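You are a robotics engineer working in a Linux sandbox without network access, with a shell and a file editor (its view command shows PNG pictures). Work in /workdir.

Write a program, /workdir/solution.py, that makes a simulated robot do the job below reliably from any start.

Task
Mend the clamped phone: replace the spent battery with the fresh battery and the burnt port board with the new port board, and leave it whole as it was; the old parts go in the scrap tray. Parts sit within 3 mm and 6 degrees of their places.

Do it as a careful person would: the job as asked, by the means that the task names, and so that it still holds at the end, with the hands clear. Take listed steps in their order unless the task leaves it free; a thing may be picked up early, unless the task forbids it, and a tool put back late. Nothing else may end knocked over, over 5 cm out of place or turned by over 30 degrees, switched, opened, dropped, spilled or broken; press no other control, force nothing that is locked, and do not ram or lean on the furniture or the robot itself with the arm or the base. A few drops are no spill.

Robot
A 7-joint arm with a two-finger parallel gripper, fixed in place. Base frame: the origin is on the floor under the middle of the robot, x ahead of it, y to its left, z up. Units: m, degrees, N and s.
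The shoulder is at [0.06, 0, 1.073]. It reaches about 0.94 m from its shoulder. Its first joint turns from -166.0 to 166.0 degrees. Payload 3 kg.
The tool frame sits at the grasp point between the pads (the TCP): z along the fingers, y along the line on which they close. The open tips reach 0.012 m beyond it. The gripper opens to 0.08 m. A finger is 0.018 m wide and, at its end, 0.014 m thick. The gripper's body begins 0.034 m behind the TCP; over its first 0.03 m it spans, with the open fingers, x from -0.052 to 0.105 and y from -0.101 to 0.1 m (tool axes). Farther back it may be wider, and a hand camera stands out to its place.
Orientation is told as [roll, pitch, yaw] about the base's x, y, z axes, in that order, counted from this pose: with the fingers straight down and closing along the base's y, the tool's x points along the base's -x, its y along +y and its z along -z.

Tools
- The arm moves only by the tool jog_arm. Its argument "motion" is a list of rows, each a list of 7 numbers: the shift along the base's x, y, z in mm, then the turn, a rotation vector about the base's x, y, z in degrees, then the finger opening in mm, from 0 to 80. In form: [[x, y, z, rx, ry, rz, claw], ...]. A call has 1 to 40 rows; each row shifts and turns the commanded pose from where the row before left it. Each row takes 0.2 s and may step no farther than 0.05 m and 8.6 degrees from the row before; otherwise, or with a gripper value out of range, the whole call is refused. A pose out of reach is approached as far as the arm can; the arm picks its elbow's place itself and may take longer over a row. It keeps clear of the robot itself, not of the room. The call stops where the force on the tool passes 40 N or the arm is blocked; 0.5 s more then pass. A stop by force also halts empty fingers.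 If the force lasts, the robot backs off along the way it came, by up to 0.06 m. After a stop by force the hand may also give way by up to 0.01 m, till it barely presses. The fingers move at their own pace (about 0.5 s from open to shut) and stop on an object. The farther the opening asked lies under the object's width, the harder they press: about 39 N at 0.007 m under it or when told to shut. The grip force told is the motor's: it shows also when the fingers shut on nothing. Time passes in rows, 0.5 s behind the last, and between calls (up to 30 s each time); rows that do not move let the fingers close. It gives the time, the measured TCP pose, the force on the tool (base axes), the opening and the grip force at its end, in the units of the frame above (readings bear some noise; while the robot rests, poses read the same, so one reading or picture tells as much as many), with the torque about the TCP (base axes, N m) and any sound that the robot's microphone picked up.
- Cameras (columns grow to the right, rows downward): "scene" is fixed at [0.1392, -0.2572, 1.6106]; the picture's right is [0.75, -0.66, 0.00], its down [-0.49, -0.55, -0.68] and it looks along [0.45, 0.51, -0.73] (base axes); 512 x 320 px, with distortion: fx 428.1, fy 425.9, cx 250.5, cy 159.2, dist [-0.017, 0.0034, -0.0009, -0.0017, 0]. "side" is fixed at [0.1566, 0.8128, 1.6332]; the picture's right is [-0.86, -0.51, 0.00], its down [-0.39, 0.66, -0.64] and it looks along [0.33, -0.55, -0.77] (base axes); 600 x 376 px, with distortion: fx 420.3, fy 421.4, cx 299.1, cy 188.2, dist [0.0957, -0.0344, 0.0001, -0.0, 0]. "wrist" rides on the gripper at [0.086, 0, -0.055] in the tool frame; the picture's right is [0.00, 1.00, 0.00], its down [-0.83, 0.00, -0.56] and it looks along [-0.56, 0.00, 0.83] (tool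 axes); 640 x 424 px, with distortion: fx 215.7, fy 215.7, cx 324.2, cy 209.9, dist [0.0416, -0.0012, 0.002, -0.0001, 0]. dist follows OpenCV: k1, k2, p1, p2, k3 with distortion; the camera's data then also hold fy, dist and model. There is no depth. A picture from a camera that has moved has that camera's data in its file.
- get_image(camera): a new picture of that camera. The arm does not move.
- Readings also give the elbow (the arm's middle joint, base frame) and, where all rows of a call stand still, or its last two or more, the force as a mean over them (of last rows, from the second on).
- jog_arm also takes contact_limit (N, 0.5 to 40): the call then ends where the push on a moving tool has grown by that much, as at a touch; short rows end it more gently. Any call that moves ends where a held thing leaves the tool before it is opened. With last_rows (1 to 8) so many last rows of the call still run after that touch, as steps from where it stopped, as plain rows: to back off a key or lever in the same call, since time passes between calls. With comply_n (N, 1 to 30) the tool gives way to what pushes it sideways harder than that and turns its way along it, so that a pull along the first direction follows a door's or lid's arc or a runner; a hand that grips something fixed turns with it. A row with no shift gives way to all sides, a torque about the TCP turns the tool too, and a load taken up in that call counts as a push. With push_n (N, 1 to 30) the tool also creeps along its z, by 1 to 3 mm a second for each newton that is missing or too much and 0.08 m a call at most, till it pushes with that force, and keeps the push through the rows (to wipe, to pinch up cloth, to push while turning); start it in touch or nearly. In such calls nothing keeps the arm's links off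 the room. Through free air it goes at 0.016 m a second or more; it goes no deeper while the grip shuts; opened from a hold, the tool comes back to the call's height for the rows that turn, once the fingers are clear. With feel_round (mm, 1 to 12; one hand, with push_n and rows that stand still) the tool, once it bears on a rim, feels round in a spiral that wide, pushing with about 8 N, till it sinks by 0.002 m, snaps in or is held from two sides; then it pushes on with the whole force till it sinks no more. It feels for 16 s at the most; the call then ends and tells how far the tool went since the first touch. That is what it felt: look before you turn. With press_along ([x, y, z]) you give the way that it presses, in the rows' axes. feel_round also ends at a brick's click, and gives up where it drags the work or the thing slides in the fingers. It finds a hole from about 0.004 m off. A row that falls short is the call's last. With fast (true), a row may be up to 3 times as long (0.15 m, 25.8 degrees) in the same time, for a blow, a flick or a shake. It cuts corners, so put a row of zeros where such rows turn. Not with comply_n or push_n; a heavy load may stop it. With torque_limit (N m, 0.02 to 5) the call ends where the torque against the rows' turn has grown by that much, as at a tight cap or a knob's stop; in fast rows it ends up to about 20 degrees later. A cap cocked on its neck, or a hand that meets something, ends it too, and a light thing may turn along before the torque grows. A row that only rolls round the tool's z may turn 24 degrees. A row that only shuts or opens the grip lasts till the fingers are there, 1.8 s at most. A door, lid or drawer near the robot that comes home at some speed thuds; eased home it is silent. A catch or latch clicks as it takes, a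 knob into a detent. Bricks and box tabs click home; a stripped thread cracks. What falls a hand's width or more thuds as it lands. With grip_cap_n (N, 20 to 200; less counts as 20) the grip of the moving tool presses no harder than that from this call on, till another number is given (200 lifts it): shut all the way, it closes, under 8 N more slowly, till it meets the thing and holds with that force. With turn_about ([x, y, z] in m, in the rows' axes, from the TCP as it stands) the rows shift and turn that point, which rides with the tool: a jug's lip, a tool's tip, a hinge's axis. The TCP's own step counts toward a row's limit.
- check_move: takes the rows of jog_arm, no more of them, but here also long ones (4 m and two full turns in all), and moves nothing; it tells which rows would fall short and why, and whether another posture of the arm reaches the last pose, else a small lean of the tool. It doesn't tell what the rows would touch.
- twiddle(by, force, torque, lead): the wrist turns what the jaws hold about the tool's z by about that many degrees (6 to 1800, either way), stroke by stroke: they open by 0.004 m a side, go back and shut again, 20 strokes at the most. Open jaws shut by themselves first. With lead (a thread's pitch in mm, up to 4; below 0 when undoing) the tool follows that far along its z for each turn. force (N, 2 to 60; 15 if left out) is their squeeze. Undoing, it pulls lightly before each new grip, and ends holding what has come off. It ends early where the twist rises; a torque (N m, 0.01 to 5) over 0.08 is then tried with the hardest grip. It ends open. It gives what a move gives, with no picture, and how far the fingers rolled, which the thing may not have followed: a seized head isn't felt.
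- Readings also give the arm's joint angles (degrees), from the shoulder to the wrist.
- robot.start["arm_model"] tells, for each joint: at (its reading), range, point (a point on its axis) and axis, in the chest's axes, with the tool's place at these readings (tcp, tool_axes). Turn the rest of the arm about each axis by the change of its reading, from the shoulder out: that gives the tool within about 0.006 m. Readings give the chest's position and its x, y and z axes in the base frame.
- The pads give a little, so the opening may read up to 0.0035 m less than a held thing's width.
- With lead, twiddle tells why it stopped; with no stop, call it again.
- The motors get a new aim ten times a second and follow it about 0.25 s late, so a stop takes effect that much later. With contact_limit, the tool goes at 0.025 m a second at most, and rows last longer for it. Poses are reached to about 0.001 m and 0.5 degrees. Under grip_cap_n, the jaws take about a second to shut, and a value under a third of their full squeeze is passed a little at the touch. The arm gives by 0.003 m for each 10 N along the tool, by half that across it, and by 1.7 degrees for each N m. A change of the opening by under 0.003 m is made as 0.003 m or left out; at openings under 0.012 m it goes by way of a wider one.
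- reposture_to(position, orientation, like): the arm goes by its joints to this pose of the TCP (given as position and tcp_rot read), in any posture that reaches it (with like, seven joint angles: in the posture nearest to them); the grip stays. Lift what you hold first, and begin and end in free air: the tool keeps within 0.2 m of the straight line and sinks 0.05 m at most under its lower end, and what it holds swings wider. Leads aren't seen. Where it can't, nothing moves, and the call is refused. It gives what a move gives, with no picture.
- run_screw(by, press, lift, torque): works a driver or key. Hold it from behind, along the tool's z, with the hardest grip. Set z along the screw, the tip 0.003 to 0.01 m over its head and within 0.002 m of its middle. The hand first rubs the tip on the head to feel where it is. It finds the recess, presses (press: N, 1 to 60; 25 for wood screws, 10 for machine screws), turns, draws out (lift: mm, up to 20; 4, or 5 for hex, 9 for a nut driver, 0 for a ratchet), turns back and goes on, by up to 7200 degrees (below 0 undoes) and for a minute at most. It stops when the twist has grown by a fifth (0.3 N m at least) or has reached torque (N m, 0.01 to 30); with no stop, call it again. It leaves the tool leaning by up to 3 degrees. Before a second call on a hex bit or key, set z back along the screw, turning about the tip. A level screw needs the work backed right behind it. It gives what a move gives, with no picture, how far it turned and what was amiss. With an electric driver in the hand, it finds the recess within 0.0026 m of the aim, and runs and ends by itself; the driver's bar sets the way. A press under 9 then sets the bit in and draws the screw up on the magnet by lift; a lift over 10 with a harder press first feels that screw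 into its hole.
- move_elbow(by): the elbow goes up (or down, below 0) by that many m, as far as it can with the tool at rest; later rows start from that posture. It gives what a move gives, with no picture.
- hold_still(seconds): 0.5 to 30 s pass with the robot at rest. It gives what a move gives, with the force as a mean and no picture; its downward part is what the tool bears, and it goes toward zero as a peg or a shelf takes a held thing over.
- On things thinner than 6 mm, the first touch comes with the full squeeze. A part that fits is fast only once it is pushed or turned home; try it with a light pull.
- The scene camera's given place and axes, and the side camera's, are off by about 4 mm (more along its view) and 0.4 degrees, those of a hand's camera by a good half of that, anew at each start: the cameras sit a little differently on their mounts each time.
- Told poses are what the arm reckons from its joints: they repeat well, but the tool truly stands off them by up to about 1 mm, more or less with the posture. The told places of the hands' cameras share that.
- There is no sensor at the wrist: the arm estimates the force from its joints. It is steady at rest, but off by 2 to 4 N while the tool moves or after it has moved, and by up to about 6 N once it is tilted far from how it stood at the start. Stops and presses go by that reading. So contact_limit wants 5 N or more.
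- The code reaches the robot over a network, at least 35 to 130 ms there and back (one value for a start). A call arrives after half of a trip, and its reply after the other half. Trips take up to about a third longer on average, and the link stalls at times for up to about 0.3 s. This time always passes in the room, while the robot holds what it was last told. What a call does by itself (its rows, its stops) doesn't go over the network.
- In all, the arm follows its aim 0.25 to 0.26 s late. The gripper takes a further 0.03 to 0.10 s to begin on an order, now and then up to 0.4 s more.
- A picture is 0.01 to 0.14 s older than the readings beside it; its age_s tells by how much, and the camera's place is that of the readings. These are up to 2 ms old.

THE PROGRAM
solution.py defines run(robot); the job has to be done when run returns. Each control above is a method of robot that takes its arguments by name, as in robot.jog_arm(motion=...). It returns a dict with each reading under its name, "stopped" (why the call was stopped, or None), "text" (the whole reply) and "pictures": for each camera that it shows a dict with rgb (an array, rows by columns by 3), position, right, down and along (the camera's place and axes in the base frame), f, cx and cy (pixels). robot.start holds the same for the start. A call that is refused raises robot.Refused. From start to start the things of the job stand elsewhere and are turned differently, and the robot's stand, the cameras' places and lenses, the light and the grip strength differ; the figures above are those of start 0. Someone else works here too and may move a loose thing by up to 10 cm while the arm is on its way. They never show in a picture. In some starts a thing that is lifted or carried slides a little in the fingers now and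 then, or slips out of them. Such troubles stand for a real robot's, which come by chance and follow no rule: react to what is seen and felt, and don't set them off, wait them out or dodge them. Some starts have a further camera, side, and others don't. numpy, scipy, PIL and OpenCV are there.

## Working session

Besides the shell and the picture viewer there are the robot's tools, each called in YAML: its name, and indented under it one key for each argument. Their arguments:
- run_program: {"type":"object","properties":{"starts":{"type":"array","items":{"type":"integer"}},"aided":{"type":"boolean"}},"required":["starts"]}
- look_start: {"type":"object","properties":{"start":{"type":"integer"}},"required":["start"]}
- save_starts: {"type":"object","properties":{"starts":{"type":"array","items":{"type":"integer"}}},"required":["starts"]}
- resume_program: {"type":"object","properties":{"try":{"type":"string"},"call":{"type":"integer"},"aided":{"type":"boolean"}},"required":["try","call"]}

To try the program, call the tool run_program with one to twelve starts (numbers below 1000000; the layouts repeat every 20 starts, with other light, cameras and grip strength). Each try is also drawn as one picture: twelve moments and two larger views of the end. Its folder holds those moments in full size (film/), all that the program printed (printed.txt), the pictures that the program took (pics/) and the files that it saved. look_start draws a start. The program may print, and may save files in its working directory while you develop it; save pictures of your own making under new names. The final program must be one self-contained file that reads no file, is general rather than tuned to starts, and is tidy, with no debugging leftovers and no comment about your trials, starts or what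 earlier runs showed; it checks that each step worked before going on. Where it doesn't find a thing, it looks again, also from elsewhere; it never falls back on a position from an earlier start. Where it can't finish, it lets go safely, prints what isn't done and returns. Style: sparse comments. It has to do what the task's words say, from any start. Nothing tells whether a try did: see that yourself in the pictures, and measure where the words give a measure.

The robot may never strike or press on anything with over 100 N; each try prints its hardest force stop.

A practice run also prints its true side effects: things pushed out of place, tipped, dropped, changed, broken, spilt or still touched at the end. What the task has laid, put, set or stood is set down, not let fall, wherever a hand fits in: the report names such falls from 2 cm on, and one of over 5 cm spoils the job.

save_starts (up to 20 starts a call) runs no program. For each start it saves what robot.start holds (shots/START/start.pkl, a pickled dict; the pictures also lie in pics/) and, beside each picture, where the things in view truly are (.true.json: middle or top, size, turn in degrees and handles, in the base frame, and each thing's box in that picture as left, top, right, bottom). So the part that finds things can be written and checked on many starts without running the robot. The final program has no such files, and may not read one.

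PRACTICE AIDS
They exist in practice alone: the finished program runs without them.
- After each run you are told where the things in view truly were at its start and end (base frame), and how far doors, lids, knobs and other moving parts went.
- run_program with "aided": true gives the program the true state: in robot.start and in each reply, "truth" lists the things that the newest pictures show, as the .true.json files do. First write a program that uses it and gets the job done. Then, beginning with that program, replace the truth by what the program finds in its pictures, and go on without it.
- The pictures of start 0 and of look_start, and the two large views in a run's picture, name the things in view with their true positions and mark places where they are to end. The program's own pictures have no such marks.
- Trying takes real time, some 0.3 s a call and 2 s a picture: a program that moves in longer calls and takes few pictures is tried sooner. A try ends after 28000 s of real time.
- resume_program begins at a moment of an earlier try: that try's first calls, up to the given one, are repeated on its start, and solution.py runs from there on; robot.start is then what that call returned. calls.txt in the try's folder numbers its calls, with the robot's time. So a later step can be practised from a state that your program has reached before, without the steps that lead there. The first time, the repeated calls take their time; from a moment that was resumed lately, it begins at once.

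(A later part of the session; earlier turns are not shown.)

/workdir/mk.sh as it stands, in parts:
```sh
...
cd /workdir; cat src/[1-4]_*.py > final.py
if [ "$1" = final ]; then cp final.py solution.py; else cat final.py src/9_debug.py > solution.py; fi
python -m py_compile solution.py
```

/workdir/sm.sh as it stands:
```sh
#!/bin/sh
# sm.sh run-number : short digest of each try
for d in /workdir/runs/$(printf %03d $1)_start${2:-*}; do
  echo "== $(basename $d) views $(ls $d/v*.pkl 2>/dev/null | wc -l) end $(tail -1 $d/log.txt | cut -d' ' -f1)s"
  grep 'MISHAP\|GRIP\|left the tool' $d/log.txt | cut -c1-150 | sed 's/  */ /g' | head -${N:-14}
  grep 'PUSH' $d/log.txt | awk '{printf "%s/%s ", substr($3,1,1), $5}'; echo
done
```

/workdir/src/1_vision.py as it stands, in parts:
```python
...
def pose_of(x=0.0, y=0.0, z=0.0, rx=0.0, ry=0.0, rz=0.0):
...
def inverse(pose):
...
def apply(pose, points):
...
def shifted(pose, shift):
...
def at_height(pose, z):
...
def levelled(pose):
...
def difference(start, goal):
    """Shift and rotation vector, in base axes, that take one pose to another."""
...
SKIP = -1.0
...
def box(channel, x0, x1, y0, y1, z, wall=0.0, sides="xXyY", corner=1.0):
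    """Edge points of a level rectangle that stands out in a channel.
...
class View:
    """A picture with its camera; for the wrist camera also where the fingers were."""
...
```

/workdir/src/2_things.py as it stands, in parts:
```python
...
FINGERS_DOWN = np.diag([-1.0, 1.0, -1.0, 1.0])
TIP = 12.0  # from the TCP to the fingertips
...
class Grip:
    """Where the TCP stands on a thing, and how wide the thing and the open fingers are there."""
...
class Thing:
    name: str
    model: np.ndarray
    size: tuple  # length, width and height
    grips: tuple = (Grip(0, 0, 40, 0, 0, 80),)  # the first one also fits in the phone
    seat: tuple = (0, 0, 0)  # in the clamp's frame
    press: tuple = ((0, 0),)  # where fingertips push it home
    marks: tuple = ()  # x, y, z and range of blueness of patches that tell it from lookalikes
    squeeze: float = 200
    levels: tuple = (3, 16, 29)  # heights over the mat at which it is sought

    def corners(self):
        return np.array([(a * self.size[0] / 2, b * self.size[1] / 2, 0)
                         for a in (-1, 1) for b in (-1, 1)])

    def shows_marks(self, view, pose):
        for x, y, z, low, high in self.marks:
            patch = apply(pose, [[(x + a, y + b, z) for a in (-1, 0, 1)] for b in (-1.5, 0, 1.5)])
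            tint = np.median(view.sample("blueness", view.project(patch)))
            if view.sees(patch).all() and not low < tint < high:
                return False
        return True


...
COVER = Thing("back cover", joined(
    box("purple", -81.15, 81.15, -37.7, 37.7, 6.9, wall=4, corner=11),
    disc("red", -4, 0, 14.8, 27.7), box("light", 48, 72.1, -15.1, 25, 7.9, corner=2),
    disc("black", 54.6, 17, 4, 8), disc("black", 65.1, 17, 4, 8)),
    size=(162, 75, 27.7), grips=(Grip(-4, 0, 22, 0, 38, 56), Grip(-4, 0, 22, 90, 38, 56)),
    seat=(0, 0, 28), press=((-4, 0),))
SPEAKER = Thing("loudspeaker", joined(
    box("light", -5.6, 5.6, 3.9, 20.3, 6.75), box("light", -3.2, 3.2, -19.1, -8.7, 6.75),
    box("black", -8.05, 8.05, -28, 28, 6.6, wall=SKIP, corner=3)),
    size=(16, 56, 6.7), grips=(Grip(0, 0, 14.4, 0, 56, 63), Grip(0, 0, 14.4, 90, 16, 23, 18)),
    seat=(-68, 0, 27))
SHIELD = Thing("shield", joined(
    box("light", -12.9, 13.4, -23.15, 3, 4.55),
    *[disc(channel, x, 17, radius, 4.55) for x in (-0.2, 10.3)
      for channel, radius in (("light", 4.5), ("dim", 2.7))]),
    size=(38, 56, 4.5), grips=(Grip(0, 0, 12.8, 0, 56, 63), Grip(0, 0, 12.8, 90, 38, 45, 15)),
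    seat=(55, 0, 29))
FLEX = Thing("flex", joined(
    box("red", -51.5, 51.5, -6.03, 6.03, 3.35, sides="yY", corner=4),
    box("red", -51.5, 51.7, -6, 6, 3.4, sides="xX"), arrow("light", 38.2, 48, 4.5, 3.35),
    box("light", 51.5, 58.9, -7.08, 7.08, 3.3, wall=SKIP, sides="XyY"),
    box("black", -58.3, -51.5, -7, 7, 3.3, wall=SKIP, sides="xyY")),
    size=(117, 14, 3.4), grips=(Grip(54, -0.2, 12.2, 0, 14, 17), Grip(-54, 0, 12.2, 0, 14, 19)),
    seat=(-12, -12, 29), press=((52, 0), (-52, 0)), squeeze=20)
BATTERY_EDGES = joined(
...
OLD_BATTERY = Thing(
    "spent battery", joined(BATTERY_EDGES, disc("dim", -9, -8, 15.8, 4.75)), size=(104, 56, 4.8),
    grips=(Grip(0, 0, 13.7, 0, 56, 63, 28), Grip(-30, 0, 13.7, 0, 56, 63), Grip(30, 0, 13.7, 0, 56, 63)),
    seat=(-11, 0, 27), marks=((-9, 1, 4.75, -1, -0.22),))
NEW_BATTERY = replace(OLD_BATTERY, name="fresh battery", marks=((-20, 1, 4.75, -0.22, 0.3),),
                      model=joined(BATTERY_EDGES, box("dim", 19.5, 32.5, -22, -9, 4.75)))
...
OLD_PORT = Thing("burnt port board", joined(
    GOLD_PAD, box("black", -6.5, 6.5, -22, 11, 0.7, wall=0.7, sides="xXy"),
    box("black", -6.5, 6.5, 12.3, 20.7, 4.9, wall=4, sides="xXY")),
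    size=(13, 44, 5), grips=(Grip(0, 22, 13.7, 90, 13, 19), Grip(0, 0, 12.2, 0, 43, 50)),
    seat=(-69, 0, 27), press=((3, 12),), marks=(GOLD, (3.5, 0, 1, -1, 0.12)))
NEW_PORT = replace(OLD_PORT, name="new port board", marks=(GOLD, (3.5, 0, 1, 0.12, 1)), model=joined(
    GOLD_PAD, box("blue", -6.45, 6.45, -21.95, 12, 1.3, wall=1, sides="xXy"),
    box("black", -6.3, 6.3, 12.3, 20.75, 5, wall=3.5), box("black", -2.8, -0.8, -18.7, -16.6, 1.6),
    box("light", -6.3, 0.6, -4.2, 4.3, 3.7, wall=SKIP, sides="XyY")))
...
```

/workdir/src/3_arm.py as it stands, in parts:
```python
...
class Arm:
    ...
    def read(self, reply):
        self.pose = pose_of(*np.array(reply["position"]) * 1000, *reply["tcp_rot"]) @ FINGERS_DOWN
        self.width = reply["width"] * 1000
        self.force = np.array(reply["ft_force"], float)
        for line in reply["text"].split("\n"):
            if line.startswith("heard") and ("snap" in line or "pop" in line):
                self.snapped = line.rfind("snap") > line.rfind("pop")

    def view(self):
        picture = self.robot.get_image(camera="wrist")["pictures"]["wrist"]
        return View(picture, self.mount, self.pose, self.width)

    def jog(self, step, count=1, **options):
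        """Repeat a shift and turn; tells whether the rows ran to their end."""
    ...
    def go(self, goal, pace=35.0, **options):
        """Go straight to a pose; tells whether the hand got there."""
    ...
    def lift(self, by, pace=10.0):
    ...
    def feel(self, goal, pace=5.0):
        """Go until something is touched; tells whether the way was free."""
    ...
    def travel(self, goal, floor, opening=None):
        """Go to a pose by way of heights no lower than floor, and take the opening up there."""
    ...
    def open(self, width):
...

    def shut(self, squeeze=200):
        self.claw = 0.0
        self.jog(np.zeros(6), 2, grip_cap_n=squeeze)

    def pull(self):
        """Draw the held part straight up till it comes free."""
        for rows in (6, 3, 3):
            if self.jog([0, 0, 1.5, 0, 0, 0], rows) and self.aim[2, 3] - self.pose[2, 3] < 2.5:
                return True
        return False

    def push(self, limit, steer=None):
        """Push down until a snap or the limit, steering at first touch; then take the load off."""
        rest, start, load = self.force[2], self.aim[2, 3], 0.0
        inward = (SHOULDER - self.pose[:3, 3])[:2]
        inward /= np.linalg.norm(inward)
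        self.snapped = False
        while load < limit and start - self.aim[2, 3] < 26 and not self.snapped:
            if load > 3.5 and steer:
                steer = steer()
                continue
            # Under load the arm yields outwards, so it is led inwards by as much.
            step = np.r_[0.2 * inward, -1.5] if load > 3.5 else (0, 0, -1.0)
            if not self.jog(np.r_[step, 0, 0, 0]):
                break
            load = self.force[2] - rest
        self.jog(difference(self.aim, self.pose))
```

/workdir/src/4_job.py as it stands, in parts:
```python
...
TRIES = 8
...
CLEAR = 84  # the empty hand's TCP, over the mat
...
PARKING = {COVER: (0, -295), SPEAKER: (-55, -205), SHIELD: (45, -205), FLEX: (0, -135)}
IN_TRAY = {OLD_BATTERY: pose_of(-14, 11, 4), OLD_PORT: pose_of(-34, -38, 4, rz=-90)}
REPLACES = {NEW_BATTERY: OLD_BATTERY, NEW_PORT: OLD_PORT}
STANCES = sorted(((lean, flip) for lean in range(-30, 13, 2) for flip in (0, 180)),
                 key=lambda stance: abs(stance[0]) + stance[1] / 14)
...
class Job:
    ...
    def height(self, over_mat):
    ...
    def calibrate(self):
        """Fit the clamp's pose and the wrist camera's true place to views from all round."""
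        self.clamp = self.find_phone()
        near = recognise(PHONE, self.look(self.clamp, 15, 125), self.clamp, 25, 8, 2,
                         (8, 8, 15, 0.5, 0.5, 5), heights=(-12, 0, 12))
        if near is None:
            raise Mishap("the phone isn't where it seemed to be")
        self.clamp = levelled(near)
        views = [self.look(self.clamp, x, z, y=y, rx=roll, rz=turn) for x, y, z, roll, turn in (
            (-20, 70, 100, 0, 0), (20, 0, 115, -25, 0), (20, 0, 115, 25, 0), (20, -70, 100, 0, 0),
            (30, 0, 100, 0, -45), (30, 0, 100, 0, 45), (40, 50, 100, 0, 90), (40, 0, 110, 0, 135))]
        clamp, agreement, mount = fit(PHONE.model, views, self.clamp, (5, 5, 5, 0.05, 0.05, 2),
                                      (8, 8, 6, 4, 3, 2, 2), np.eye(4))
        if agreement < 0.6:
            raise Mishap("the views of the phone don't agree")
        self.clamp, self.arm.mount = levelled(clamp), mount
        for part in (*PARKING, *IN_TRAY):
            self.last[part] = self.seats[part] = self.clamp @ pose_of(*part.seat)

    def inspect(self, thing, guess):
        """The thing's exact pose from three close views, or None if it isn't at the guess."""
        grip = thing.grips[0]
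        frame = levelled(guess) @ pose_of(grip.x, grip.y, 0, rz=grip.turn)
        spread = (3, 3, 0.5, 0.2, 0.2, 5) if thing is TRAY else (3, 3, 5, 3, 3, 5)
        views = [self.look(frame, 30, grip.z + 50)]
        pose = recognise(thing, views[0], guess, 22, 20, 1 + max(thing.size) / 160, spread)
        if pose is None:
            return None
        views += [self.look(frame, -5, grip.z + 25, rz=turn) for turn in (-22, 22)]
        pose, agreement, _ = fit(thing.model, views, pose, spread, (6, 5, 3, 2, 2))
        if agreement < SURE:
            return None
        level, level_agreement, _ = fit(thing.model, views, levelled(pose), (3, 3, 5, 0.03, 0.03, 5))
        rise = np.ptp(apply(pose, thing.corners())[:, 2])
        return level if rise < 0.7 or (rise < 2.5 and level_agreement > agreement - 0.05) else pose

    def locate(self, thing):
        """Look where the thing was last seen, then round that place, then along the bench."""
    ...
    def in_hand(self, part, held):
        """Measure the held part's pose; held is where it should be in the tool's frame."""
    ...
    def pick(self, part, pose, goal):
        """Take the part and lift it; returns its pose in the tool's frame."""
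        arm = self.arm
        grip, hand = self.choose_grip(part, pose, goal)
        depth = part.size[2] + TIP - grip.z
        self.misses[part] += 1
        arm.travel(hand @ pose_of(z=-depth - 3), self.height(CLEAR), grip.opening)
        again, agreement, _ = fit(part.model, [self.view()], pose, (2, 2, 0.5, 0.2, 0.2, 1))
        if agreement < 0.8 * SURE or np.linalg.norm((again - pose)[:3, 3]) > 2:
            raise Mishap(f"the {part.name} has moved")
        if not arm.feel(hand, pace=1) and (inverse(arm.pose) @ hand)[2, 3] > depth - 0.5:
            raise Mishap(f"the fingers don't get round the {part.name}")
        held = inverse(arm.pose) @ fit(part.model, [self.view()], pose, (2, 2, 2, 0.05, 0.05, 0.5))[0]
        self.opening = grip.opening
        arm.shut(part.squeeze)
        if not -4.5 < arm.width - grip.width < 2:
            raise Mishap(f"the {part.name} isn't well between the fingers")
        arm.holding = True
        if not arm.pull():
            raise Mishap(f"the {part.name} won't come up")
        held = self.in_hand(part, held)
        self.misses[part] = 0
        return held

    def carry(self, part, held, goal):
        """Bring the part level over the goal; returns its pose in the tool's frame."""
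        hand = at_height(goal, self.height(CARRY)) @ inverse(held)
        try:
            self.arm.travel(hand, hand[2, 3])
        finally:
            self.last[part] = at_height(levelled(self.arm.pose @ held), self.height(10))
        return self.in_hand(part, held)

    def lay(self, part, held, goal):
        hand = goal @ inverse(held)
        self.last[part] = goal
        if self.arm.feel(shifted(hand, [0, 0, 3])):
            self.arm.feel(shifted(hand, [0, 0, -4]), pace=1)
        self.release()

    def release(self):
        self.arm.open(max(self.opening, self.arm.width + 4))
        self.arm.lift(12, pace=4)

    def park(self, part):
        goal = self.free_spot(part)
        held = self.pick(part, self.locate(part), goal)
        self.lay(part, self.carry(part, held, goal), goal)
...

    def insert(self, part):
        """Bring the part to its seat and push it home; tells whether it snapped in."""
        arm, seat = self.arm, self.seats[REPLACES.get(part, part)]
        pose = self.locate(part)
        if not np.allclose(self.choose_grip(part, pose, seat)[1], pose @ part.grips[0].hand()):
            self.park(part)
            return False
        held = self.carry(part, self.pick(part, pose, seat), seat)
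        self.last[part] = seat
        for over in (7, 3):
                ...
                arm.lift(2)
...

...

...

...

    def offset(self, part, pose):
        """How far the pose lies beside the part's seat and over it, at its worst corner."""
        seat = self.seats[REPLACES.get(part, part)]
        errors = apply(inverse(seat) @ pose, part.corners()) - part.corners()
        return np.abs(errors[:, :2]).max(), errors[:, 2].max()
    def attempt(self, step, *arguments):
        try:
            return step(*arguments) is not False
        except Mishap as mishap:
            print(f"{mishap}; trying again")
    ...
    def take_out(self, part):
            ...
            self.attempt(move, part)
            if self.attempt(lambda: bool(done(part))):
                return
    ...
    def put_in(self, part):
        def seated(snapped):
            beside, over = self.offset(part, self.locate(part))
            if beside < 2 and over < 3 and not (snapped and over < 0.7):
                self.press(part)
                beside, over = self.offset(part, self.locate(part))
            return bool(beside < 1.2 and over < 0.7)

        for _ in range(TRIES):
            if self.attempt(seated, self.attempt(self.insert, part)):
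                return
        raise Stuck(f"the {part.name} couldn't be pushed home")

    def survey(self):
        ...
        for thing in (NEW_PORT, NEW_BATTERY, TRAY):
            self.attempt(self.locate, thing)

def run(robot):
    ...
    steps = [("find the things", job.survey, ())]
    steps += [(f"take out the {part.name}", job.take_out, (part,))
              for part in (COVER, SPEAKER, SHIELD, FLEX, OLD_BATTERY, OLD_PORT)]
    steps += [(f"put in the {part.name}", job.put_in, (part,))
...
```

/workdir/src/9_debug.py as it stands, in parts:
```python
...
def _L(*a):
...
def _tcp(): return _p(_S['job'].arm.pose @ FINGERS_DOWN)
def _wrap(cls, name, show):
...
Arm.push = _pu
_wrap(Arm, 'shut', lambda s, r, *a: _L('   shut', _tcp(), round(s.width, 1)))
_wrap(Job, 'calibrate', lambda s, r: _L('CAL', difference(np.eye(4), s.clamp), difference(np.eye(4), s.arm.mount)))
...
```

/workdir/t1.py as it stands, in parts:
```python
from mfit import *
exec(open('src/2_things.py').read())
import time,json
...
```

View /workdir/tmp/a.png

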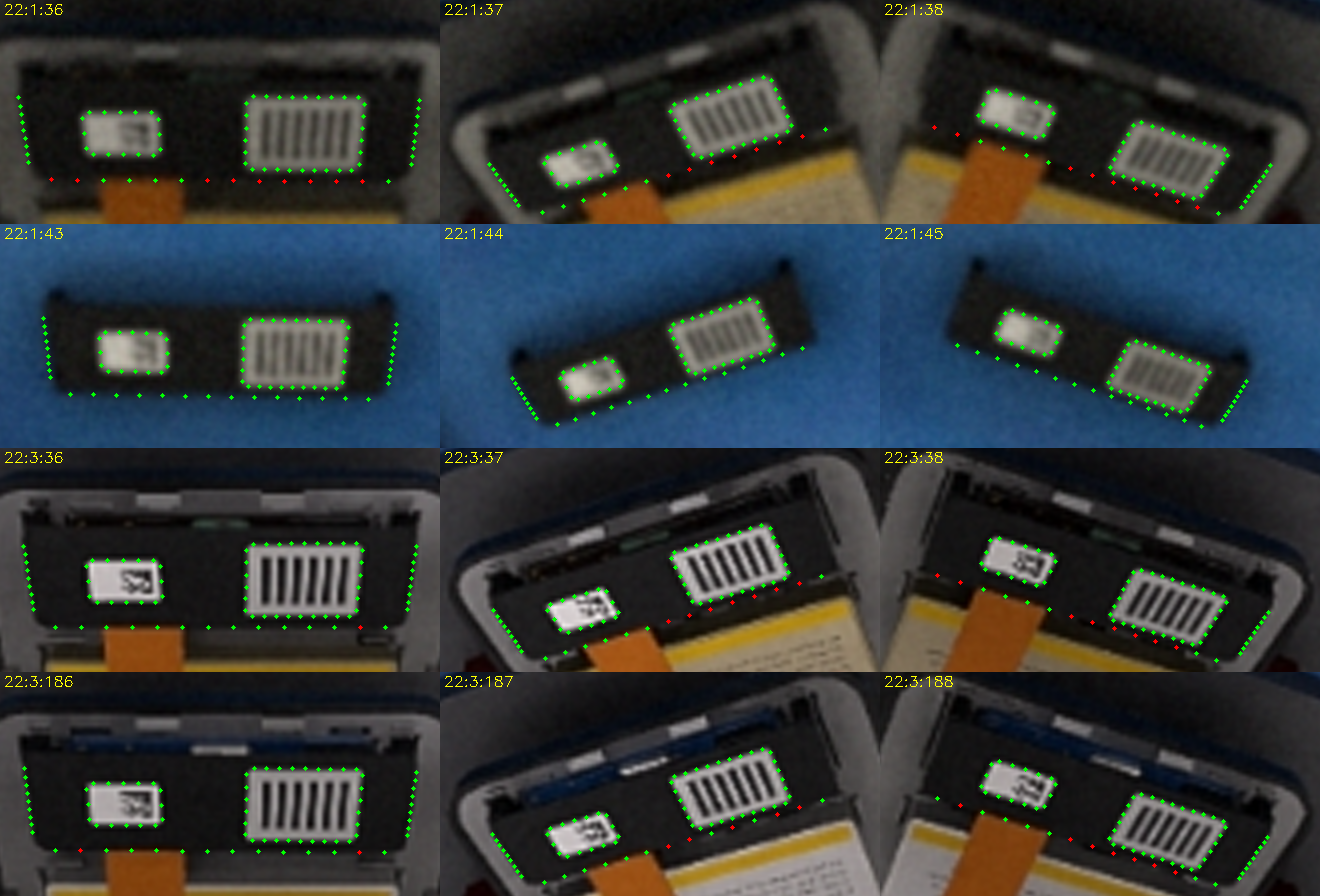

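```bash
cd /workdir && cat > ed.py <<'E'
def sub(f,a,b):
    f='/workdir/src/'+f; s=open(f).read(); assert s.count(a)==1,(f,s.count(a),a); open(f,'w').write(s.replace(a,b))
E
python - <<'E'
from ed import sub
sub('2_things.py','''box("light", -5.6, 5.6, 3.9, 20.3, 6.75), box("light", -3.2, 3.2, -19.1, -8.7, 6.75),
    box("black", -8.05, 8.05, -28, 28, 6.6, wall=SKIP, corner=3)),''','''box("light", -5.8, 5.8, 3.8, 20.35, 6.7), box("light", -3.4, 3.4, -19.25, -8.6, 6.65),
    box("black", -8, 8, -28, 28, 6.2, wall=SKIP, corner=3)),''')
sub('2_things.py','Grip(54, -0.2, 12.2, 0, 14, 17), Grip(-54, 0, 12.2, 0, 14, 19)','Grip(52.8, -0.5, 12.6, 0, 14, 17), Grip(-54, 0, 12.6, 0, 14, 18)')
sub('2_things.py','squeeze: float = 200','squeeze: float = 60')
sub('3_arm.py','''        self.force = np.array(reply["ft_force"], float)
        for line''','''        self.force = np.array(reply["ft_force"], float)
        self.listen(reply)

    def listen(self, reply):
        for line''')
sub('3_arm.py','''        picture = self.robot.get_image(camera="wrist")["pictures"]["wrist"]
        return View(picture, self.mount, self.pose, self.width)''','''        reply = self.robot.get_image(camera="wrist")
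        self.listen(reply)
        return View(reply["pictures"]["wrist"], self.mount, self.pose, self.width)''')
sub('3_arm.py','def shut(self, squeeze=200)','def shut(self, squeeze=60)')
sub('3_arm.py','''    def pull(self):''','''    def straddle(self, goal, depth):
        """Sink the open fingers beside a thing, aiming anew if they land on something."""
        aim = goal
        for enough in (1.3, 1.0, 0.7):
            if self.feel(aim, pace=1) or depth - (inverse(self.pose) @ goal)[2, 3] > enough:
                return True
            aim = shifted(aim, (goal - self.pose)[:3, 3] * (1, 1, 0))
            self.go(aim @ pose_of(z=-depth - 2), pace=3)
        return False

    def pull(self):''')
sub('3_arm.py','def push(self, limit, steer=None)','def push(self, limit, steer)')
sub('4_job.py','level_agreement > agreement - 0.05','level_agreement > agreement - 0.15')
sub('4_job.py','''        if not arm.feel(hand, pace=1) and (inverse(arm.pose) @ hand)[2, 3] > depth - 0.5:''','''        if not arm.straddle(hand, depth):''')
sub('4_job.py','''            held = self.in_hand(part, held)

        def steer():
            for _ in range(4):
                pose = arm.pose @ self.in_hand(part, held)
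                if self.offset(part, pose)[0] < 0.55 or arm.snapped:
                    break
                arm.jog(difference(arm.pose, seat @ inverse(pose) @ arm.pose) * (0.8, 0.8, 0, 0, 0, 0.8))

        arm.go(at_height(seat @ inverse(held), arm.aim[2, 3]))
        arm.push(4 if part is FLEX else 30, steer)
        self.release()
        return arm.snapped

    def press(self, part):
        """Press the part home with the shut fingertips; tells whether it snapped in."""
        arm = self.arm
        arm.shut()
        for x, y in part.press:
            tips = levelled(self.last[part]) @ pose_of(x, y, part.size[2] + TIP, rz=part.grips[0].turn)
            arm.travel(shifted(tips, [0, 0, 3]) @ FINGERS_DOWN, self.height(CLEAR))
            arm.push(33)
            arm.lift(12)
            if arm.snapped:
                break
        return arm.snapped
''','''            held = self.in_hand(part, held)
        arm.go(at_height(seat @ inverse(held), arm.aim[2, 3]))
        arm.push(4 if part is FLEX else force, lambda: self.steer(part, held))
        self.release()
        return arm.snapped

    def steer(self, part, held):
        """Slide the lightly pressed part till it lies right over its seat."""
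        arm, seat = self.arm, self.seats[part]
        for _ in range(4):
            pose = arm.pose @ self.in_hand(part, held)
            if self.offset(part, pose)[0] < 0.55 or arm.snapped:
                break
            arm.jog(difference(arm.pose, seat @ inverse(pose) @ arm.pose) * (0.8, 0.8, 0, 0, 0, 0.8))

    def press(self, part, pose, force):
        """Press the part home with the shut fingertips."""
        arm = self.arm
        arm.shut()
        tips = levelled(pose) @ pose_of(*part.press, part.size[2] + TIP, rz=part.grips[0].turn)
        arm.travel(shifted(tips, [0, 0, 3]) @ FINGERS_DOWN, self.height(CLEAR))
        arm.push(force, lambda: self.steer(part, inverse(tips @ FINGERS_DOWN) @ pose))
        arm.lift(12)
''')
sub('4_job.py','''    def insert(self, part):''','''    def insert(self, part, force):''')
sub('4_job.py','''        arm, seat = self.arm, self.seats[REPLACES.get(part, part)]
''','''        arm, seat = self.arm, self.seats[part]
''')
sub('4_job.py','''        seat = self.seats[REPLACES.get(part, part)]
        errors = apply(inverse(seat) @ pose''','''        errors = apply(inverse(self.seats[part]) @ pose''')
sub('4_job.py','''        for part in (*PARKING, *IN_TRAY):
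            self.last[part] = self.seats[part] = self.clamp @ pose_of(*part.seat)''','''        self.seats = {part: self.clamp @ pose_of(*part.seat) for part in TAKEN_OUT + PUT_IN}
        self.last = {part: self.seats[part] for part in TAKEN_OUT}''')
sub('4_job.py','''REPLACES = {NEW_BATTERY: OLD_BATTERY, NEW_PORT: OLD_PORT}
''','''TAKEN_OUT = (COVER, SPEAKER, SHIELD, FLEX, OLD_BATTERY, OLD_PORT)
PUT_IN = (NEW_PORT, NEW_BATTERY, FLEX, SHIELD, SPEAKER, COVER)
''')
sub('4_job.py','''        def seated(snapped):
            beside, over = self.offset(part, self.locate(part))
            if beside < 2 and over < 3 and not (snapped and over < 0.7):
                self.press(part)
                beside, over = self.offset(part, self.locate(part))
            return bool(beside < 1.2 and over < 0.7)

        for _ in range(TRIES):
            if self.attempt(seated, self.attempt(self.insert, part)):
                return
''','''        for k in range(TRIES):
            force = min(26 + 4 * k, 37)
            if self.attempt(self.secure, part, force, self.attempt(self.insert, part, force)):
                return
''')
sub('4_job.py','''    def offset(self, part, pose):''','''    def secure(self, part, force, snapped):
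        """Tells whether the part is home, after pressing it if it only lies on its seat."""
        pose = self.locate(part)
        beside, over = self.offset(part, pose)
        if beside < 2.5 and over < 3 and not (snapped and over < 0.7):
            self.press(part, pose, force)
            beside, over = self.offset(part, self.locate(part))
        return beside < 1.5 and over < 0.7

    def offset(self, part, pose):''')
sub('4_job.py','''            return step(*arguments) is not False
''','''            outcome = step(*arguments)
            return outcome is None or bool(outcome)
''')
sub('4_job.py','self.attempt(lambda: bool(done(part)))','self.attempt(done, part)')
sub('4_job.py','''            self.attempt(self.locate, thing)''','''            self.attempt(lambda: self.locate(thing) is not None)''')
sub('4_job.py','''(part,))
              for part in (COVER, SPEAKER, SHIELD, FLEX, OLD_BATTERY, OLD_PORT)]''','''(part,)) for part in TAKEN_OUT]''')
sub('4_job.py','''(part,))
              for part in (NEW_PORT, NEW_BATTERY, FLEX, SHIELD, SPEAKER, COVER)]''','''(part,)) for part in PUT_IN]''')
sub('2_things.py','press: tuple = ((0, 0),)','press: tuple = (0, 0)')
sub('2_things.py','press=((-4, 0),)','press=(-4, 0)')
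sub('2_things.py','press=((52, 0), (-52, 0))','press=(52, 0)')
sub('2_things.py','press=((3, 12),)','press=(3, 12)')
sub('9_debug.py','''_wrap(Arm, 'shut',''','''_wrap(Arm, 'straddle', lambda s, r, g, d: _L('   straddle', r, _tcp(), 'depth', round(d - (inverse(s.pose) @ g)[2, 3], 1)))
_wrap(Arm, 'shut',''')
E
./mk.sh; sed -i "s/grep 'MISHAP\\\\|GRIP\\\\|left the tool'/grep 'MISHAP\\\\|limit at 40'/" sm.sh; cat sm.sh | grep MISHAP
```

```text
  grep 'MISHAP\|limit at 40' $d/log.txt | cut -c1-150 | sed 's/  */ /g' | head -${N:-14}
```

run_program:
  starts: [2,4,5,7,8,9]

```text
start 2: the program ran to its end; ended at 583 s after 591 calls; force stops 0; side effects: none; picture: runs/023_start2/film.png
truly, at the start (base frame, m): new port board middle [0.679, 0.368, 0.757], turned -113.0 degrees; fresh battery middle [0.756, 0.336, 0.757], turned -113.0 degrees; purple back cover middle [0.745, 0.15, 0.784], turned -90.0 degrees; scrap top [0.725, 0.502, 0.746], turned 0.0 degrees
truly, at the end (base frame, m): new port board middle [0.676, 0.15, 0.772], turned -90.0 degrees; fresh battery middle [0.739, 0.15, 0.772], turned -90.0 degrees; purple back cover middle [0.745, 0.15, 0.784], turned -90.0 degrees; spent battery middle [0.717, 0.533, 0.749], turned -88.0 degrees; burnt port board middle [0.692, 0.464, 0.749], turned -180.0 degrees; scrap top [0.725, 0.502, 0.746], turned 0.0 degrees; spares board middle [0.731, 0.346, 0.748], turned -113.0 degrees; phone leaflet middle [1.045, 0.249, 0.873], turned -93.0 degrees; scrap tray middle [0.725, 0.502, 0.752], turned 0.0 degrees
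The phone is mended.

start 4: the program ran to its end; ended at 609 s after 587 calls; force stops 0; side effects: none; picture: runs/023_start4/film.png
truly, at the start (base frame, m): new port board middle [0.636, 0.271, 0.757], turned -93.0 degrees; fresh battery middle [0.719, 0.267, 0.757], turned -93.0 degrees; purple back cover middle [0.695, 0.1, 0.784], turned -90.0 degrees; scrap top [0.675, 0.452, 0.746], turned 0.0 degrees; spares board middle [0.693, 0.269, 0.748], turned -93.0 degrees
truly, at the end (base frame, m): new port board middle [0.626, 0.1, 0.772], turned -89.0 degrees; fresh battery middle [0.689, 0.1, 0.772], turned -90.0 degrees; purple back cover middle [0.695, 0.1, 0.784], turned -90.0 degrees; spent battery middle [0.667, 0.477, 0.749], turned -92.0 degrees; burnt port board middle [0.642, 0.414, 0.749], turned 180.0 degrees; scrap top [0.675, 0.452, 0.746], turned 0.0 degrees; spares board middle [0.693, 0.269, 0.748], turned -93.0 degrees; phone leaflet middle [1.033, 0.15, 0.873], turned -80.0 degrees; scrap tray middle [0.675, 0.452, 0.752], turned 0.0 degrees
the burnt port board doesn't show between the fingers; trying again
The phone is mended.

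start 5: the program ran to its end; ended at 666 s after 664 calls; force stops 0; side effects: none; picture: runs/023_start5/film.png
truly, at the start (base frame, m): new port board middle [0.595, 0.425, 0.757], turned -89.0 degrees; fresh battery middle [0.679, 0.428, 0.757], turned -89.0 degrees; purple back cover middle [0.645, 0.2, 0.784], turned -90.0 degrees; scrap top [0.625, 0.552, 0.746], turned 0.0 degrees
truly, at the end (base frame, m): new port board middle [0.576, 0.2, 0.772], turned -90.0 degrees; fresh battery middle [0.639, 0.2, 0.772], turned -90.0 degrees; purple back cover middle [0.645, 0.2, 0.784], turned -90.0 degrees; spent battery middle [0.616, 0.584, 0.749], turned -88.0 degrees; burnt port board middle [0.592, 0.514, 0.749], turned 180.0 degrees; scrap top [0.625, 0.552, 0.746], turned 0.0 degrees; spares board middle [0.652, 0.427, 0.748], turned -89.0 degrees; phone leaflet middle [0.967, 0.247, 0.873], turned -89.0 degrees; scrap tray middle [0.625, 0.552, 0.752], turned 0.0 degrees
the fingers don't get round the flex; trying again
the fingers don't get round the flex; trying again
the fingers don't get round the flex; trying again
The phone is mended.

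start 7: the program ran to its end; ended at 779 s after 761 calls; force stops 0; side effects: none; picture: runs/023_start7/film.png
truly, at the start (base frame, m): new port board middle [0.538, 0.41, 0.757], turned -88.0 degrees; fresh battery middle [0.621, 0.413, 0.757], turned -88.0 degrees; purple back cover middle [0.645, 0.2, 0.784], turned -90.0 degrees; scrap top [0.625, 0.552, 0.746], turned 0.0 degrees
truly, at the end (base frame, m): new port board middle [0.576, 0.2, 0.772], turned -90.0 degrees; fresh battery middle [0.639, 0.2, 0.772], turned -90.0 degrees; purple back cover middle [0.645, 0.2, 0.784], turned -90.0 degrees; spent battery middle [0.616, 0.582, 0.749], turned -89.0 degrees; burnt port board middle [0.592, 0.515, 0.749], turned -180.0 degrees; scrap top [0.626, 0.553, 0.746], turned 0.0 degrees; spares board middle [0.595, 0.412, 0.748], turned -88.0 degrees; phone leaflet middle [0.994, 0.143, 0.873], turned -88.0 degrees; scrap tray middle [0.626, 0.553, 0.752], turned 0.0 degrees
the fingers don't get round the flex; trying again
the fingers don't get round the flex; trying again
the fingers don't get round the flex; trying again
the fingers don't get round the flex; trying again
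the fingers don't get round the flex; trying again
the fingers don't get round the flex; trying again
the fingers don't get round the flex; trying again
the part slipped out of the fingers; trying again
the part slipped out of the fingers; trying again
The phone is mended.

start 8: the program ran to its end; ended at 558 s after 540 calls; force stops 0; side effects: none; picture: runs/023_start8/film.png
truly, at the start (base frame, m): new port board middle [0.623, 0.327, 0.757], turned -102.0 degrees; fresh battery middle [0.704, 0.309, 0.757], turned -102.0 degrees; purple back cover middle [0.645, 0.1, 0.784], turned -90.0 degrees; scrap top [0.625, 0.452, 0.746], turned 0.0 degrees
truly, at the end (base frame, m): new port board middle [0.576, 0.1, 0.772], turned -90.0 degrees; fresh battery middle [0.639, 0.1, 0.772], turned -90.0 degrees; purple back cover middle [0.645, 0.1, 0.784], turned -90.0 degrees; spent battery middle [0.616, 0.486, 0.749], turned -87.0 degrees; burnt port board middle [0.592, 0.414, 0.749], turned 180.0 degrees; scrap top [0.625, 0.452, 0.746], turned 0.0 degrees; spares board middle [0.678, 0.315, 0.748], turned -102.0 degrees; phone leaflet middle [0.938, 0.104, 0.873], turned -88.0 degrees; scrap tray middle [0.625, 0.452, 0.752], turned 0.0 degrees
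The phone is mended.

start 9: the program ran to its end; ended at 941 s after 964 calls; force stops 3, the hardest at 46 N; side effects: none; picture: runs/023_start9/film.png
truly, at the start (base frame, m): new port board middle [0.544, 0.282, 0.757], turned -92.0 degrees; fresh battery middle [0.627, 0.278, 0.757], turned -92.0 degrees; purple back cover middle [0.645, 0.1, 0.784], turned -90.0 degrees; scrap top [0.625, 0.452, 0.746], turned 0.0 degrees; spares board middle [0.601, 0.279, 0.748], turned -92.0 degrees
truly, at the end (base frame, m): new port board middle [0.576, 0.1, 0.772], turned -90.0 degrees; fresh battery middle [0.639, 0.1, 0.773], turned -90.0 degrees; flex cable middle [0.633, 0.088, 0.775], turned -91.0 degrees; shield cover middle [0.688, -0.105, 0.744], turned -90.0 degrees; loudspeaker middle [0.588, -0.104, 0.746], turned -90.0 degrees; purple back cover middle [0.644, -0.195, 0.756], turned -90.0 degrees; spent battery middle [0.615, 0.485, 0.749], turned -85.0 degrees; burnt port board middle [0.592, 0.415, 0.749], turned -180.0 degrees; scrap top [0.625, 0.452, 0.746], turned 0.0 degrees; spares board middle [0.601, 0.279, 0.748], turned -92.0 degrees; phone leaflet middle [0.965, 0.085, 0.873], turned -93.0 degrees; scrap tray middle [0.625, 0.452, 0.752], turned 0.0 degrees
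the fingers don't get round the flex; trying again
the fingers don't get round the flex; trying again
the fingers don't get round the flex; trying again
the fingers don't get round the flex; trying again
the fingers don't get round the flex; trying again
the part slipped out of the fingers; trying again
the fingers don't get round the flex; trying again
the fingers don't get round the flex; trying again
Stopped: the flex couldn't be pushed home. Not done: put in the flex; put in the shield; put in the loudspeaker; put in the back cover.
```

```bash
cd /workdir; N=4 ./sm.sh 23; for s in 2 4 5 7 8 9; do echo == $s; grep -v ' fit ' runs/023_start$s/log.txt | awk '/OUT shield/{f=1} /OUT flex/{f=0} f' | grep 'straddle\|stopped\|shut\|HAND' | cut -c1-100 | sed 's/  */ /g; s/stopped.*//' | head -14; done
```

```text
== 023_start2 views 203 end 580s
F/29.9 T/8.4 F/29.0 T/18.1 F/5.1 T/2.7 T/15.7 T/10.1 T/15.7 
== 023_start4 views 207 end 606s
258 MISHAP the burnt port board doesn't show between the fingers [-69.12 22.43 49.18 -0.24 0.08 90.54]
F/26.1 T/9.1 T/28.9 F/4.6 T/2.3 T/13.3 T/13.2 T/20.5 
== 023_start5 views 226 end 663s
175 MISHAP the fingers don't get round the flex [ 41.15 -13.15 45.5 0.1 0.1 -0.05]
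202 MISHAP the fingers don't get round the flex [ 41.05 -12.95 45.4 0. -0.1 0.05]
227 MISHAP the fingers don't get round the flex [-65.95 -11.65 45.8 0. 0.1 -0.35]
F/28.5 T/11.7 F/27.4 T/9.6 F/5.0 T/5.9 T/17.5 F/8.1 T/7.0 T/14.7 
== 023_start7 views 261 end 776s
175 MISHAP the fingers don't get round the flex [ 40.93 -12.44 45.78 -0.2 0. -0.17]
202 MISHAP the fingers don't get round the flex [ 40.73 -12.44 45.98 0.1 0.1 0.23]
227 MISHAP the fingers don't get round the flex [-65.67 -12.09 45.78 0. -0.1 0.03]
253 MISHAP the fingers don't get round the flex [ 40.83 -12.44 45.38 0. 0. -0.17]
F/27.4 T/7.0 T/17.5 F/6.1 T/6.2 T/15.3 T/8.3 T/21.0 
== 023_start8 views 187 end 554s
T/3.7 F/29.0 T/16.5 F/4.8 T/0.8 T/10.7 T/10.4 T/19.8 
== 023_start9 views 312 end 936s
174 MISHAP the fingers don't get round the flex [ 41.16 -12.49 46.13 0. 0. -0.19]
200 MISHAP the fingers don't get round the flex [ 41.56 -12.79 46.13 -0.1 0. -0.09]
226 MISHAP the fingers don't get round the flex [-65.85 -11.98 46.03 -0.1 -0.1 0.01]
252 MISHAP the fingers don't get round the flex [ 41.06 -12.59 46.03 -0. -0.1 -0.09]
F/28.0 T/7.8 F/26.0 T/15.3 F/5.3 F/6.3 F/38.3 F/5.9 T/36.8 F/4.8 T/36.3 F/7.3 F/36.3 
== 2
171 jog [ 40.68 -11.67 45.77 -0.1 0.1 0.17] F [ 0.7 -3. -0.9] w 17.3 
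173 straddle True [ 41.17 -12.87 43.37 0. 0. 0.17] depth 1.0
174 shut [ 41.27 -12.58 43.37 0.3 -0.1 -0.03] 13.1
176 HAND flex [-12.05 -12.7 36.26 0.11 0.42 -0.08] change [-0.56 -0.41 0.8 0.01 0.42 
178 HAND flex [ -1.47 -133.74 43.37 -0. 0.72 -0.07] change [-1.03 0.5 1.19 -0.01 
183 jog [ 54.3 -136.6 14.27 -0. -1.2 -0.03] F [-0.6 -1.4 0.6] w 13.1 
== 4
172 straddle True [ 41.01 -12.19 43.18 0.1 0.2 -0.06] depth 1.1
174 shut [ 41.41 -11.79 43.18 0.1 -0.4 0.04] 13.2
175 HAND flex [-14.13 -12.87 36.96 -0.57 0.03 0.52] change [-1.97 -0.76 2.07 -0.37 0.53 
178 HAND flex [ 0.01 -134.64 42.45 0.02 0.57 0.17] change [ 0.28 0.2 0.37 -0. 
182 jog [ 53.99 -135.18 13.78 0.3 -1.3 -0.26] F [0.5 0. 1.9] w 13.2 
== 5
169 jog [ 41.35 -12.15 44.1 0.1 0.1 -0.05] F [0.7 1.4 2. ] w 16.8 
172 jog [ 40.65 -12.25 44.2 0.1 0.1 -0.05] F [0.9 1.3 1.9] w 16.8 
175 jog [ 41.35 -13.05 44.2 0.1 0.1 -0.05] F [0.8 2. 1.8] w 16.8 
175 straddle False [ 41.15 -13.15 45.5 0.1 0.1 -0.05] depth -1.2
196 jog [ 40.95 -11.85 44.2 0. -0.1 0.05] F [0.4 1.6 2.9] w 16.8 
198 jog [ 41.15 -12.65 44. 0. -0.1 0.05] F [1.3 2.9 2.2] w 16.8 
201 jog [ 41.15 -12.65 44.1 0. -0.1 0.05] F [0.6 1. 2. ] w 16.8 
202 straddle False [ 41.05 -12.95 45.4 0. -0.1 0.05] depth -1.1
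221 jog [-65.95 -12.45 44.7 0. 0.1 -0.35] F [1.9 1.3 1.5] w 17.7 
224 jog [-65.45 -11.85 44.7 0. 0.2 -0.25] F [0.3 0.9 2. ] w 17.7 
226 jog [-65.95 -11.75 44.7 0. 0.2 -0.25] F [0.9 1.3 0.7] w 17.7 
227 straddle False [-65.95 -11.65 45.8 0. 0.1 -0.35] depth -1.5
247 straddle True [ 41.05 -12.05 43.9 0.1 -0.1 0.15] depth 0.4
249 shut [ 41.25 -11.95 43.9 0.3 -0.4 -0.15] 13.2
== 7
169 jog [ 40.94 -12.64 44.28 -0.1 0. -0.17] F [-1.5 -0.1 2.5] w 16.8 
171 jog [ 40.94 -12.64 44.48 -0.1 0. -0.07] F [-1.4 0.2 2.5] w 16.8 
174 jog [ 40.74 -12.84 44.38 -0.1 0. -0.07] F [-1. 0.4 2.6] w 16.8 
175 straddle False [ 40.93 -12.44 45.78 -0.2 0. -0.17] depth -1.4
196 jog [ 41.13 -12.14 46.08 0.1 0.1 0.23] F [0.4 0.8 2. ] w 17.1 
198 jog [ 41.03 -12.04 46.08 0.1 0.1 0.23] F [0.4 0.5 2.4] w 17.1 
201 jog [ 41.44 -12.84 44.08 0.1 0.2 0.23] F [-0.7 1.7 1.4] w 17.1 
202 straddle False [ 40.73 -12.44 45.98 0.1 0.1 0.23] depth -1.6
222 jog [-66.47 -10.89 46.18 -0. 0.3 0.03] F [-0.2 1.1 3.2] w 17.7 
224 jog [-65.46 -12.59 44.68 -0.1 0.3 0.03] F [0.9 0.9 1. ] w 17.7 
226 jog [-65.87 -11.99 44.68 -0.1 0.3 0.03] F [0.1 0.8 1.5] w 17.7 
227 straddle False [-65.67 -12.09 45.78 0. -0.1 0.03] depth -1.5
247 jog [ 41.13 -12.24 46.08 0. 0. -0.07] F [-1.2 0.8 3.3] w 16.8 
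250 jog [ 41.13 -12.14 46.08 0. 0. -0.07] F [-0.2 0.4 1.1] w 16.8 
== 8
170 jog [ 40.43 -12.83 43.83 0.1 0. 0.05] F [1.4 0.8 1.2] w 17.0 
172 jog [ 41.43 -12.63 43.83 0.1 0. 0.05] F [ 1.5 -0.5 1.6] w 17.0 
174 straddle True [ 40.83 -12.73 43.73 0.2 0. 0.15] depth 0.6
176 shut [ 41.03 -12.63 43.73 0.2 -0.1 0.15] 13.0
177 HAND flex [-11.83 -11.36 36.34 -0.11 0.69 0.19] change [-0.34 0.13 0.95 -0.01 0.8 
180 HAND flex [ -1.2 -135.16 43.8 0.09 0.28 -0.18] change [-0.46 -0.76 1.4 0. 
184 jog [ 53.84 -135.9 14.23 0.2 -1. 0.05] F [ 0.1 0.9 -0.7] w 13.0 
== 9
168 jog [ 40.66 -12.59 43.93 0.1 -0. -0.19] F [-0.1 0. 1.1] w 17.0 
170 jog [ 41.26 -12.59 43.93 0.1 -0. -0.19] F [-0.5 -0.8 0.2] w 17.0 
173 jog [ 41.26 -12.59 44.13 0.1 -0. -0.19] F [-1. -0.9 1.4] w 17.0 
174 straddle False [ 41.16 -12.49 46.13 0. 0. -0.19] depth -1.8
194 jog [ 40.55 -11.99 44.03 -0.1 0. -0.09] F [1.2 0.4 3.4] w 16.6 
196 jog [ 40.66 -13.09 44.23 -0.1 0. -0.09] F [0.5 0.1 2.7] w 16.6 
199 jog [ 41.35 -11.79 43.83 -0.1 0. -0.09] F [-0.3 1.2 2.4] w 16.6 
200 straddle False [ 41.56 -12.79 46.13 -0.1 0. -0.09] depth -1.8
220 jog [-65.75 -11.68 44.63 -0.1 -0. 0.01] F [ 0.6 -1.3 2.3] w 17.8 
223 jog [-65.55 -12.28 44.43 -0.1 -0. 0.01] F [-0.2 -0.7 2.7] w 17.8 
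225 jog [-65.85 -11.98 44.43 -0.1 -0. 0.01] F [ 0.7 -0.3 1.8] w 17.8 
226 straddle False [-65.85 -11.98 46.03 -0.1 -0.1 0.01] depth -1.8
246 jog [ 41.46 -12.69 44.03 0.1 -0.1 -0.09] F [ 0.9 -0.9 1.8] w 17.3 
249 jog [ 40.26 -13.29 43.83 0.1 -0.1 -0.09] F [ 0.4 -0.7 1.7] w 17.3 
```

```bash
cd /workdir && grep -v ' fit ' runs/023_start9/log.txt | awk '/IN new port/{f=1} f' | grep -v 'jog.*w [0-9.]* *$' | cut -c1-120 | sed 's/  */ /g; s/stopped in row.*changed.*/touch/' | head -90
```

```text
503 IN new port board
512 LOC fresh battery [-23.54 178.8 11.84 -0. -0. -2.32]
518 straddle True [-23.45 179.08 24.93 0.1 -0.1 -2.19] depth 3.7
520 shut [-23.36 179.18 25.13 0.1 -0.1 -2.19] 54.9
521 HAND fresh battery [-23.15 179.25 21.16 0.17 -0.22 -2.13] change [-0.09 0.24 -0.18 0.17 -0.21 0.12]
521 PICKED fresh battery
524 HAND fresh battery [-9.92 0.51 42.97 0.01 -0.21 -0.05] change [ 0.17 -0.14 0.01 0.04 0.01 -0.02]
526 HAND fresh battery [-10.86 0.38 33.95 -0.02 -0.21 -0.13] change [-0.04 -0.02 -0.02 -0.04 0. -0.09]
527 HAND fresh battery [-10.94 0.33 29.85 -0.05 -0.21 -0.13] change [ 0.12 0.05 -0.11 -0.03 -0. 0.01]
528 push from [-11.09 0.42 43.63 -0.1 -0.1 -0.09]
531 HAND fresh battery [-10.77 0.23 28. 0.03 -0.2 -0.13] change [ 0.08 -0.02 0.15 -0.02 0.01 -0.01]
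531 OFF fresh battery [0.35 1.2 ]
538 PUSH False peak 26.0 sank 2.2
546 LOC fresh battery [-11.08 0.38 28. -0. -0.01 -0.28]
546 OFF fresh battery [0.63 1. ]
548 shut [-15.19 -1.1 84.23 0.12 -0.08 22.11] 0.0
551 push from [-10.89 0.92 47.53 0.2 -0.1 0.01]
554 HAND fresh battery [-10.44 0.17 27.33 0.27 0.13 -0.22] change [ 0.22 -0.62 -2.4 0.07 0.24 -0.24]
554 OFF fresh battery [0.66 0.58]
555 HAND fresh battery [-10.73 0.07 27.33 0.27 0.04 -0.24] change [ 0.1 -0.62 -2.39 0.07 0.25 -0.26]
555 OFF fresh battery [0.39 0.51]
558 jog [-10.99 0.72 45.53 0. -0.1 0.01] F [-0.7 0.6 16.5] w 0.0 heard: snap 
559 PUSH True peak 15.3 sank 1.7
565 LOC fresh battery [-11.01 0.2 26.84 -0. -0.01 -0.3 ]
565 OFF fresh battery [ 0.47 -0.15]
565 IN fresh battery
571 LOC flex [ 1.4 -134.32 -0.35 0. 0. 0.13]
578 straddle True [ 54.11 -134.84 13.43 0.2 0. 0.21] depth 1.6
579 shut [ 54.11 -134.74 13.43 0.1 -0.1 0.21] 13.0
581 HAND flex [ -1.17 -134.11 9.61 -0.1 0.66 -0.55] change [ 0.12 -0.51 0.27 -0. 0.75 -0.67]
581 PICKED flex
583 HAND flex [-11.53 -11.33 40.96 -0.19 -1.38 -0.13] change [ 0.69 0.64 -2.07 0.01 -1.54 0.12]
585 HAND flex [-10.88 -12.57 35.99 0.09 0.92 -0.16] change [ 1.37 -0.62 0. 0. 0.89 -0.13]
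586 HAND flex [-12.56 -11.26 32.07 0.01 0.13 -0.17] change [ 0.02 0.04 -0.19 0. 0.11 -0. ]
587 push from [ 39.85 -10.89 45.83 0.2 0. 0.51]
591 PUSH False peak 5.3 sank 2.0
592 jog [ 39.15 -10.19 44.03 0.2 0. 0.81] F [-1.3 2.8 0.9] w 17.3 heard: pop 
599 LOC flex [-11.83 -16.66 29.95 0. -0. 5.62]
599 OFF flex [10.43 0.95]
604 LOC flex [-11.85 -16.68 29.98 0. -0.01 5.62]
610 jog [ 40.65 -12.09 45.93 -0.01 0.3 5.71] F [ 0.5 -0.7 2. ] w 17.0 stopped in row 5: the force on the 
612 jog [ 40.85 -12.19 46.03 -0.01 0.3 5.71] F [ 1. -0.9 2.1] w 17.0 stopped in row 5: the force on the 
615 jog [ 41.15 -11.69 45.93 -0.01 0.3 5.71] F [ 1.4 -1.2 2.4] w 17.0 stopped in row 5: the force on the 
615 straddle False [ 39.95 -11.89 47.13 -0.01 0.3 5.71] depth -1.7
615 MISHAP the fingers don't get round the flex [ 39.95 -11.89 47.13 -0.01 0.3 5.71]
623 LOC flex [-12.08 -16.67 29.96 0. -0. 5.34]
623 OFF flex [10.14 0.97]
628 LOC flex [-12.1 -16.67 29.93 0. -0. 5.35]
634 jog [ 40.85 -11.99 46.03 -0.1 -0. 5.21] F [ 0.4 -0.2 2.4] w 17.0 stopped in row 6: the force on the 
636 jog [ 40.76 -12.79 46.23 -0.1 -0. 5.21] F [ 0.3 -0.1 2.6] w 17.1 stopped in row 5: the force on the 
638 jog [ 40.75 -11.59 46.03 -0.1 -0. 5.21] F [ 0.9 -0.5 2.4] w 17.1 stopped in row 4: the force on the 
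639 straddle False [ 40.06 -12.89 47.13 -0.2 -0.01 5.21] depth -1.8
639 MISHAP the fingers don't get round the flex [ 40.06 -12.89 47.13 -0.2 -0.01 5.21]
646 LOC flex [-12.71 -16.52 30.01 0. -0. 3.57]
646 OFF flex [8.18 1.01]
652 LOC flex [-12.71 -16.52 30. 0. -0.01 3.56]
652 GRIP flex Grip(x=-54, y=0, z=12.6, turn=0, width=14, opening=18, slack=0) [-54. 0. 12.6 -0. -0. -0. ]
653 SPOT flex [ -0. -135. 0. 0. 0. 0.]
659 LOC flex [-12.71 -16.52 29.97 0. -0. 3.58]
659 GRIP flex Grip(x=-54, y=0, z=12.6, turn=0, width=14, opening=18, slack=0) [-54. 0. 12.6 -0. -0. 0. ]
665 straddle True [-67.22 -19.89 44.13 -0.01 0.2 3.51] depth 1.2
666 shut [-66.62 -19.59 44.23 0.4 0.01 3.71] 13.1
668 HAND flex [-12.27 -16.97 37.49 0.33 -0.82 3.1 ] change [ 0.04 -1.02 0.22 -0. -0.72 -0.71]
668 PICKED flex
670 HAND flex [ -1.3 -135.18 44.19 0.03 -1.18 0.03] change [-0.56 -0.37 2.15 -0.16 -1.45 0.04]
674 jog [ -54.19 -134.34 14.43 0.19 2.3 0.71] F [0.2 0.8 1.2] w 13.0 stopped in row 4: the force on t
683 LOC flex [ -0.01 -134.19 -0.06 0. 0. -0.1 ]
683 OFF flex [122.29 -29.06]
688 LOC flex [ 0.08 -134.32 -0.13 -0. 0. -0. ]
695 straddle True [ 53.21 -134.94 13.43 0.1 -0.1 -0.29] depth 1.8
696 shut [ 53.21 -135.34 13.43 0. -0.1 0.01] 13.0
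698 HAND flex [ -2.23 -134.55 9.52 -0.09 0.55 -0.57] change [ 0.07 0.41 0.38 0.02 0.54 -0.78]
698 PICKED flex
701 HAND flex [-11.32 -13.16 40.71 -0.08 -1.3 -0.19] change [ 1.26 -0.39 -1.63 0. -1.35 -0.02]
702 HAND flex [-10.86 -12.26 35.73 -0.29 0.66 -0.13] change [ 0.26 -0.15 -0.4 0. 0.66 -0.04]
703 HAND flex [-11.39 -11.45 31.82 -0.18 0.21 -0.11] change [ 0.46 -0.01 0.06 0. 0.05 0.03]
704 push from [ 40.85 -11.29 45.33 -0.1 0.1 0.51]
706 HAND flex [-11.77 -11.68 31.14 0.02 1.28 -0.03] change [ 0.32 -0.08 0.41 -0. 1.07 0.07]
706 OFF flex [0.35 3.45]
708 PUSH False peak 6.3 sank 1.2
717 LOC flex [-11.74 -12.38 30.16 -0. -0. 0.92]
717 OFF flex [1.32 1.16]
718 shut [ 36.06 -14.11 83.83 -0.1 -0.02 22.21] 0.0
722 push from [ 39.95 -10.99 48.73 0. 0. 0.71]
725 HAND flex [-11.65 -12.37 30.09 -0. 1.12 0.87] change [ 0.49 -0.64 -1.13 0. 1.12 0.16]
725 OFF flex [1.26 2.23]
726 HAND flex [-11.95 -12.54 30.15 0.1 1.12 0.5 ] change [ 0.49 -0.79 -1.08 0. 1.12 0.29]
726 OFF flex [1.06 2.3 ]
727 HAND flex [-11.8 -12.52 30.12 0. 1.2 0.48] change [ 0.57 -0.74 -1.1 0. 1.1 0.27]
727 OFF flex [1.02 2.34]
```

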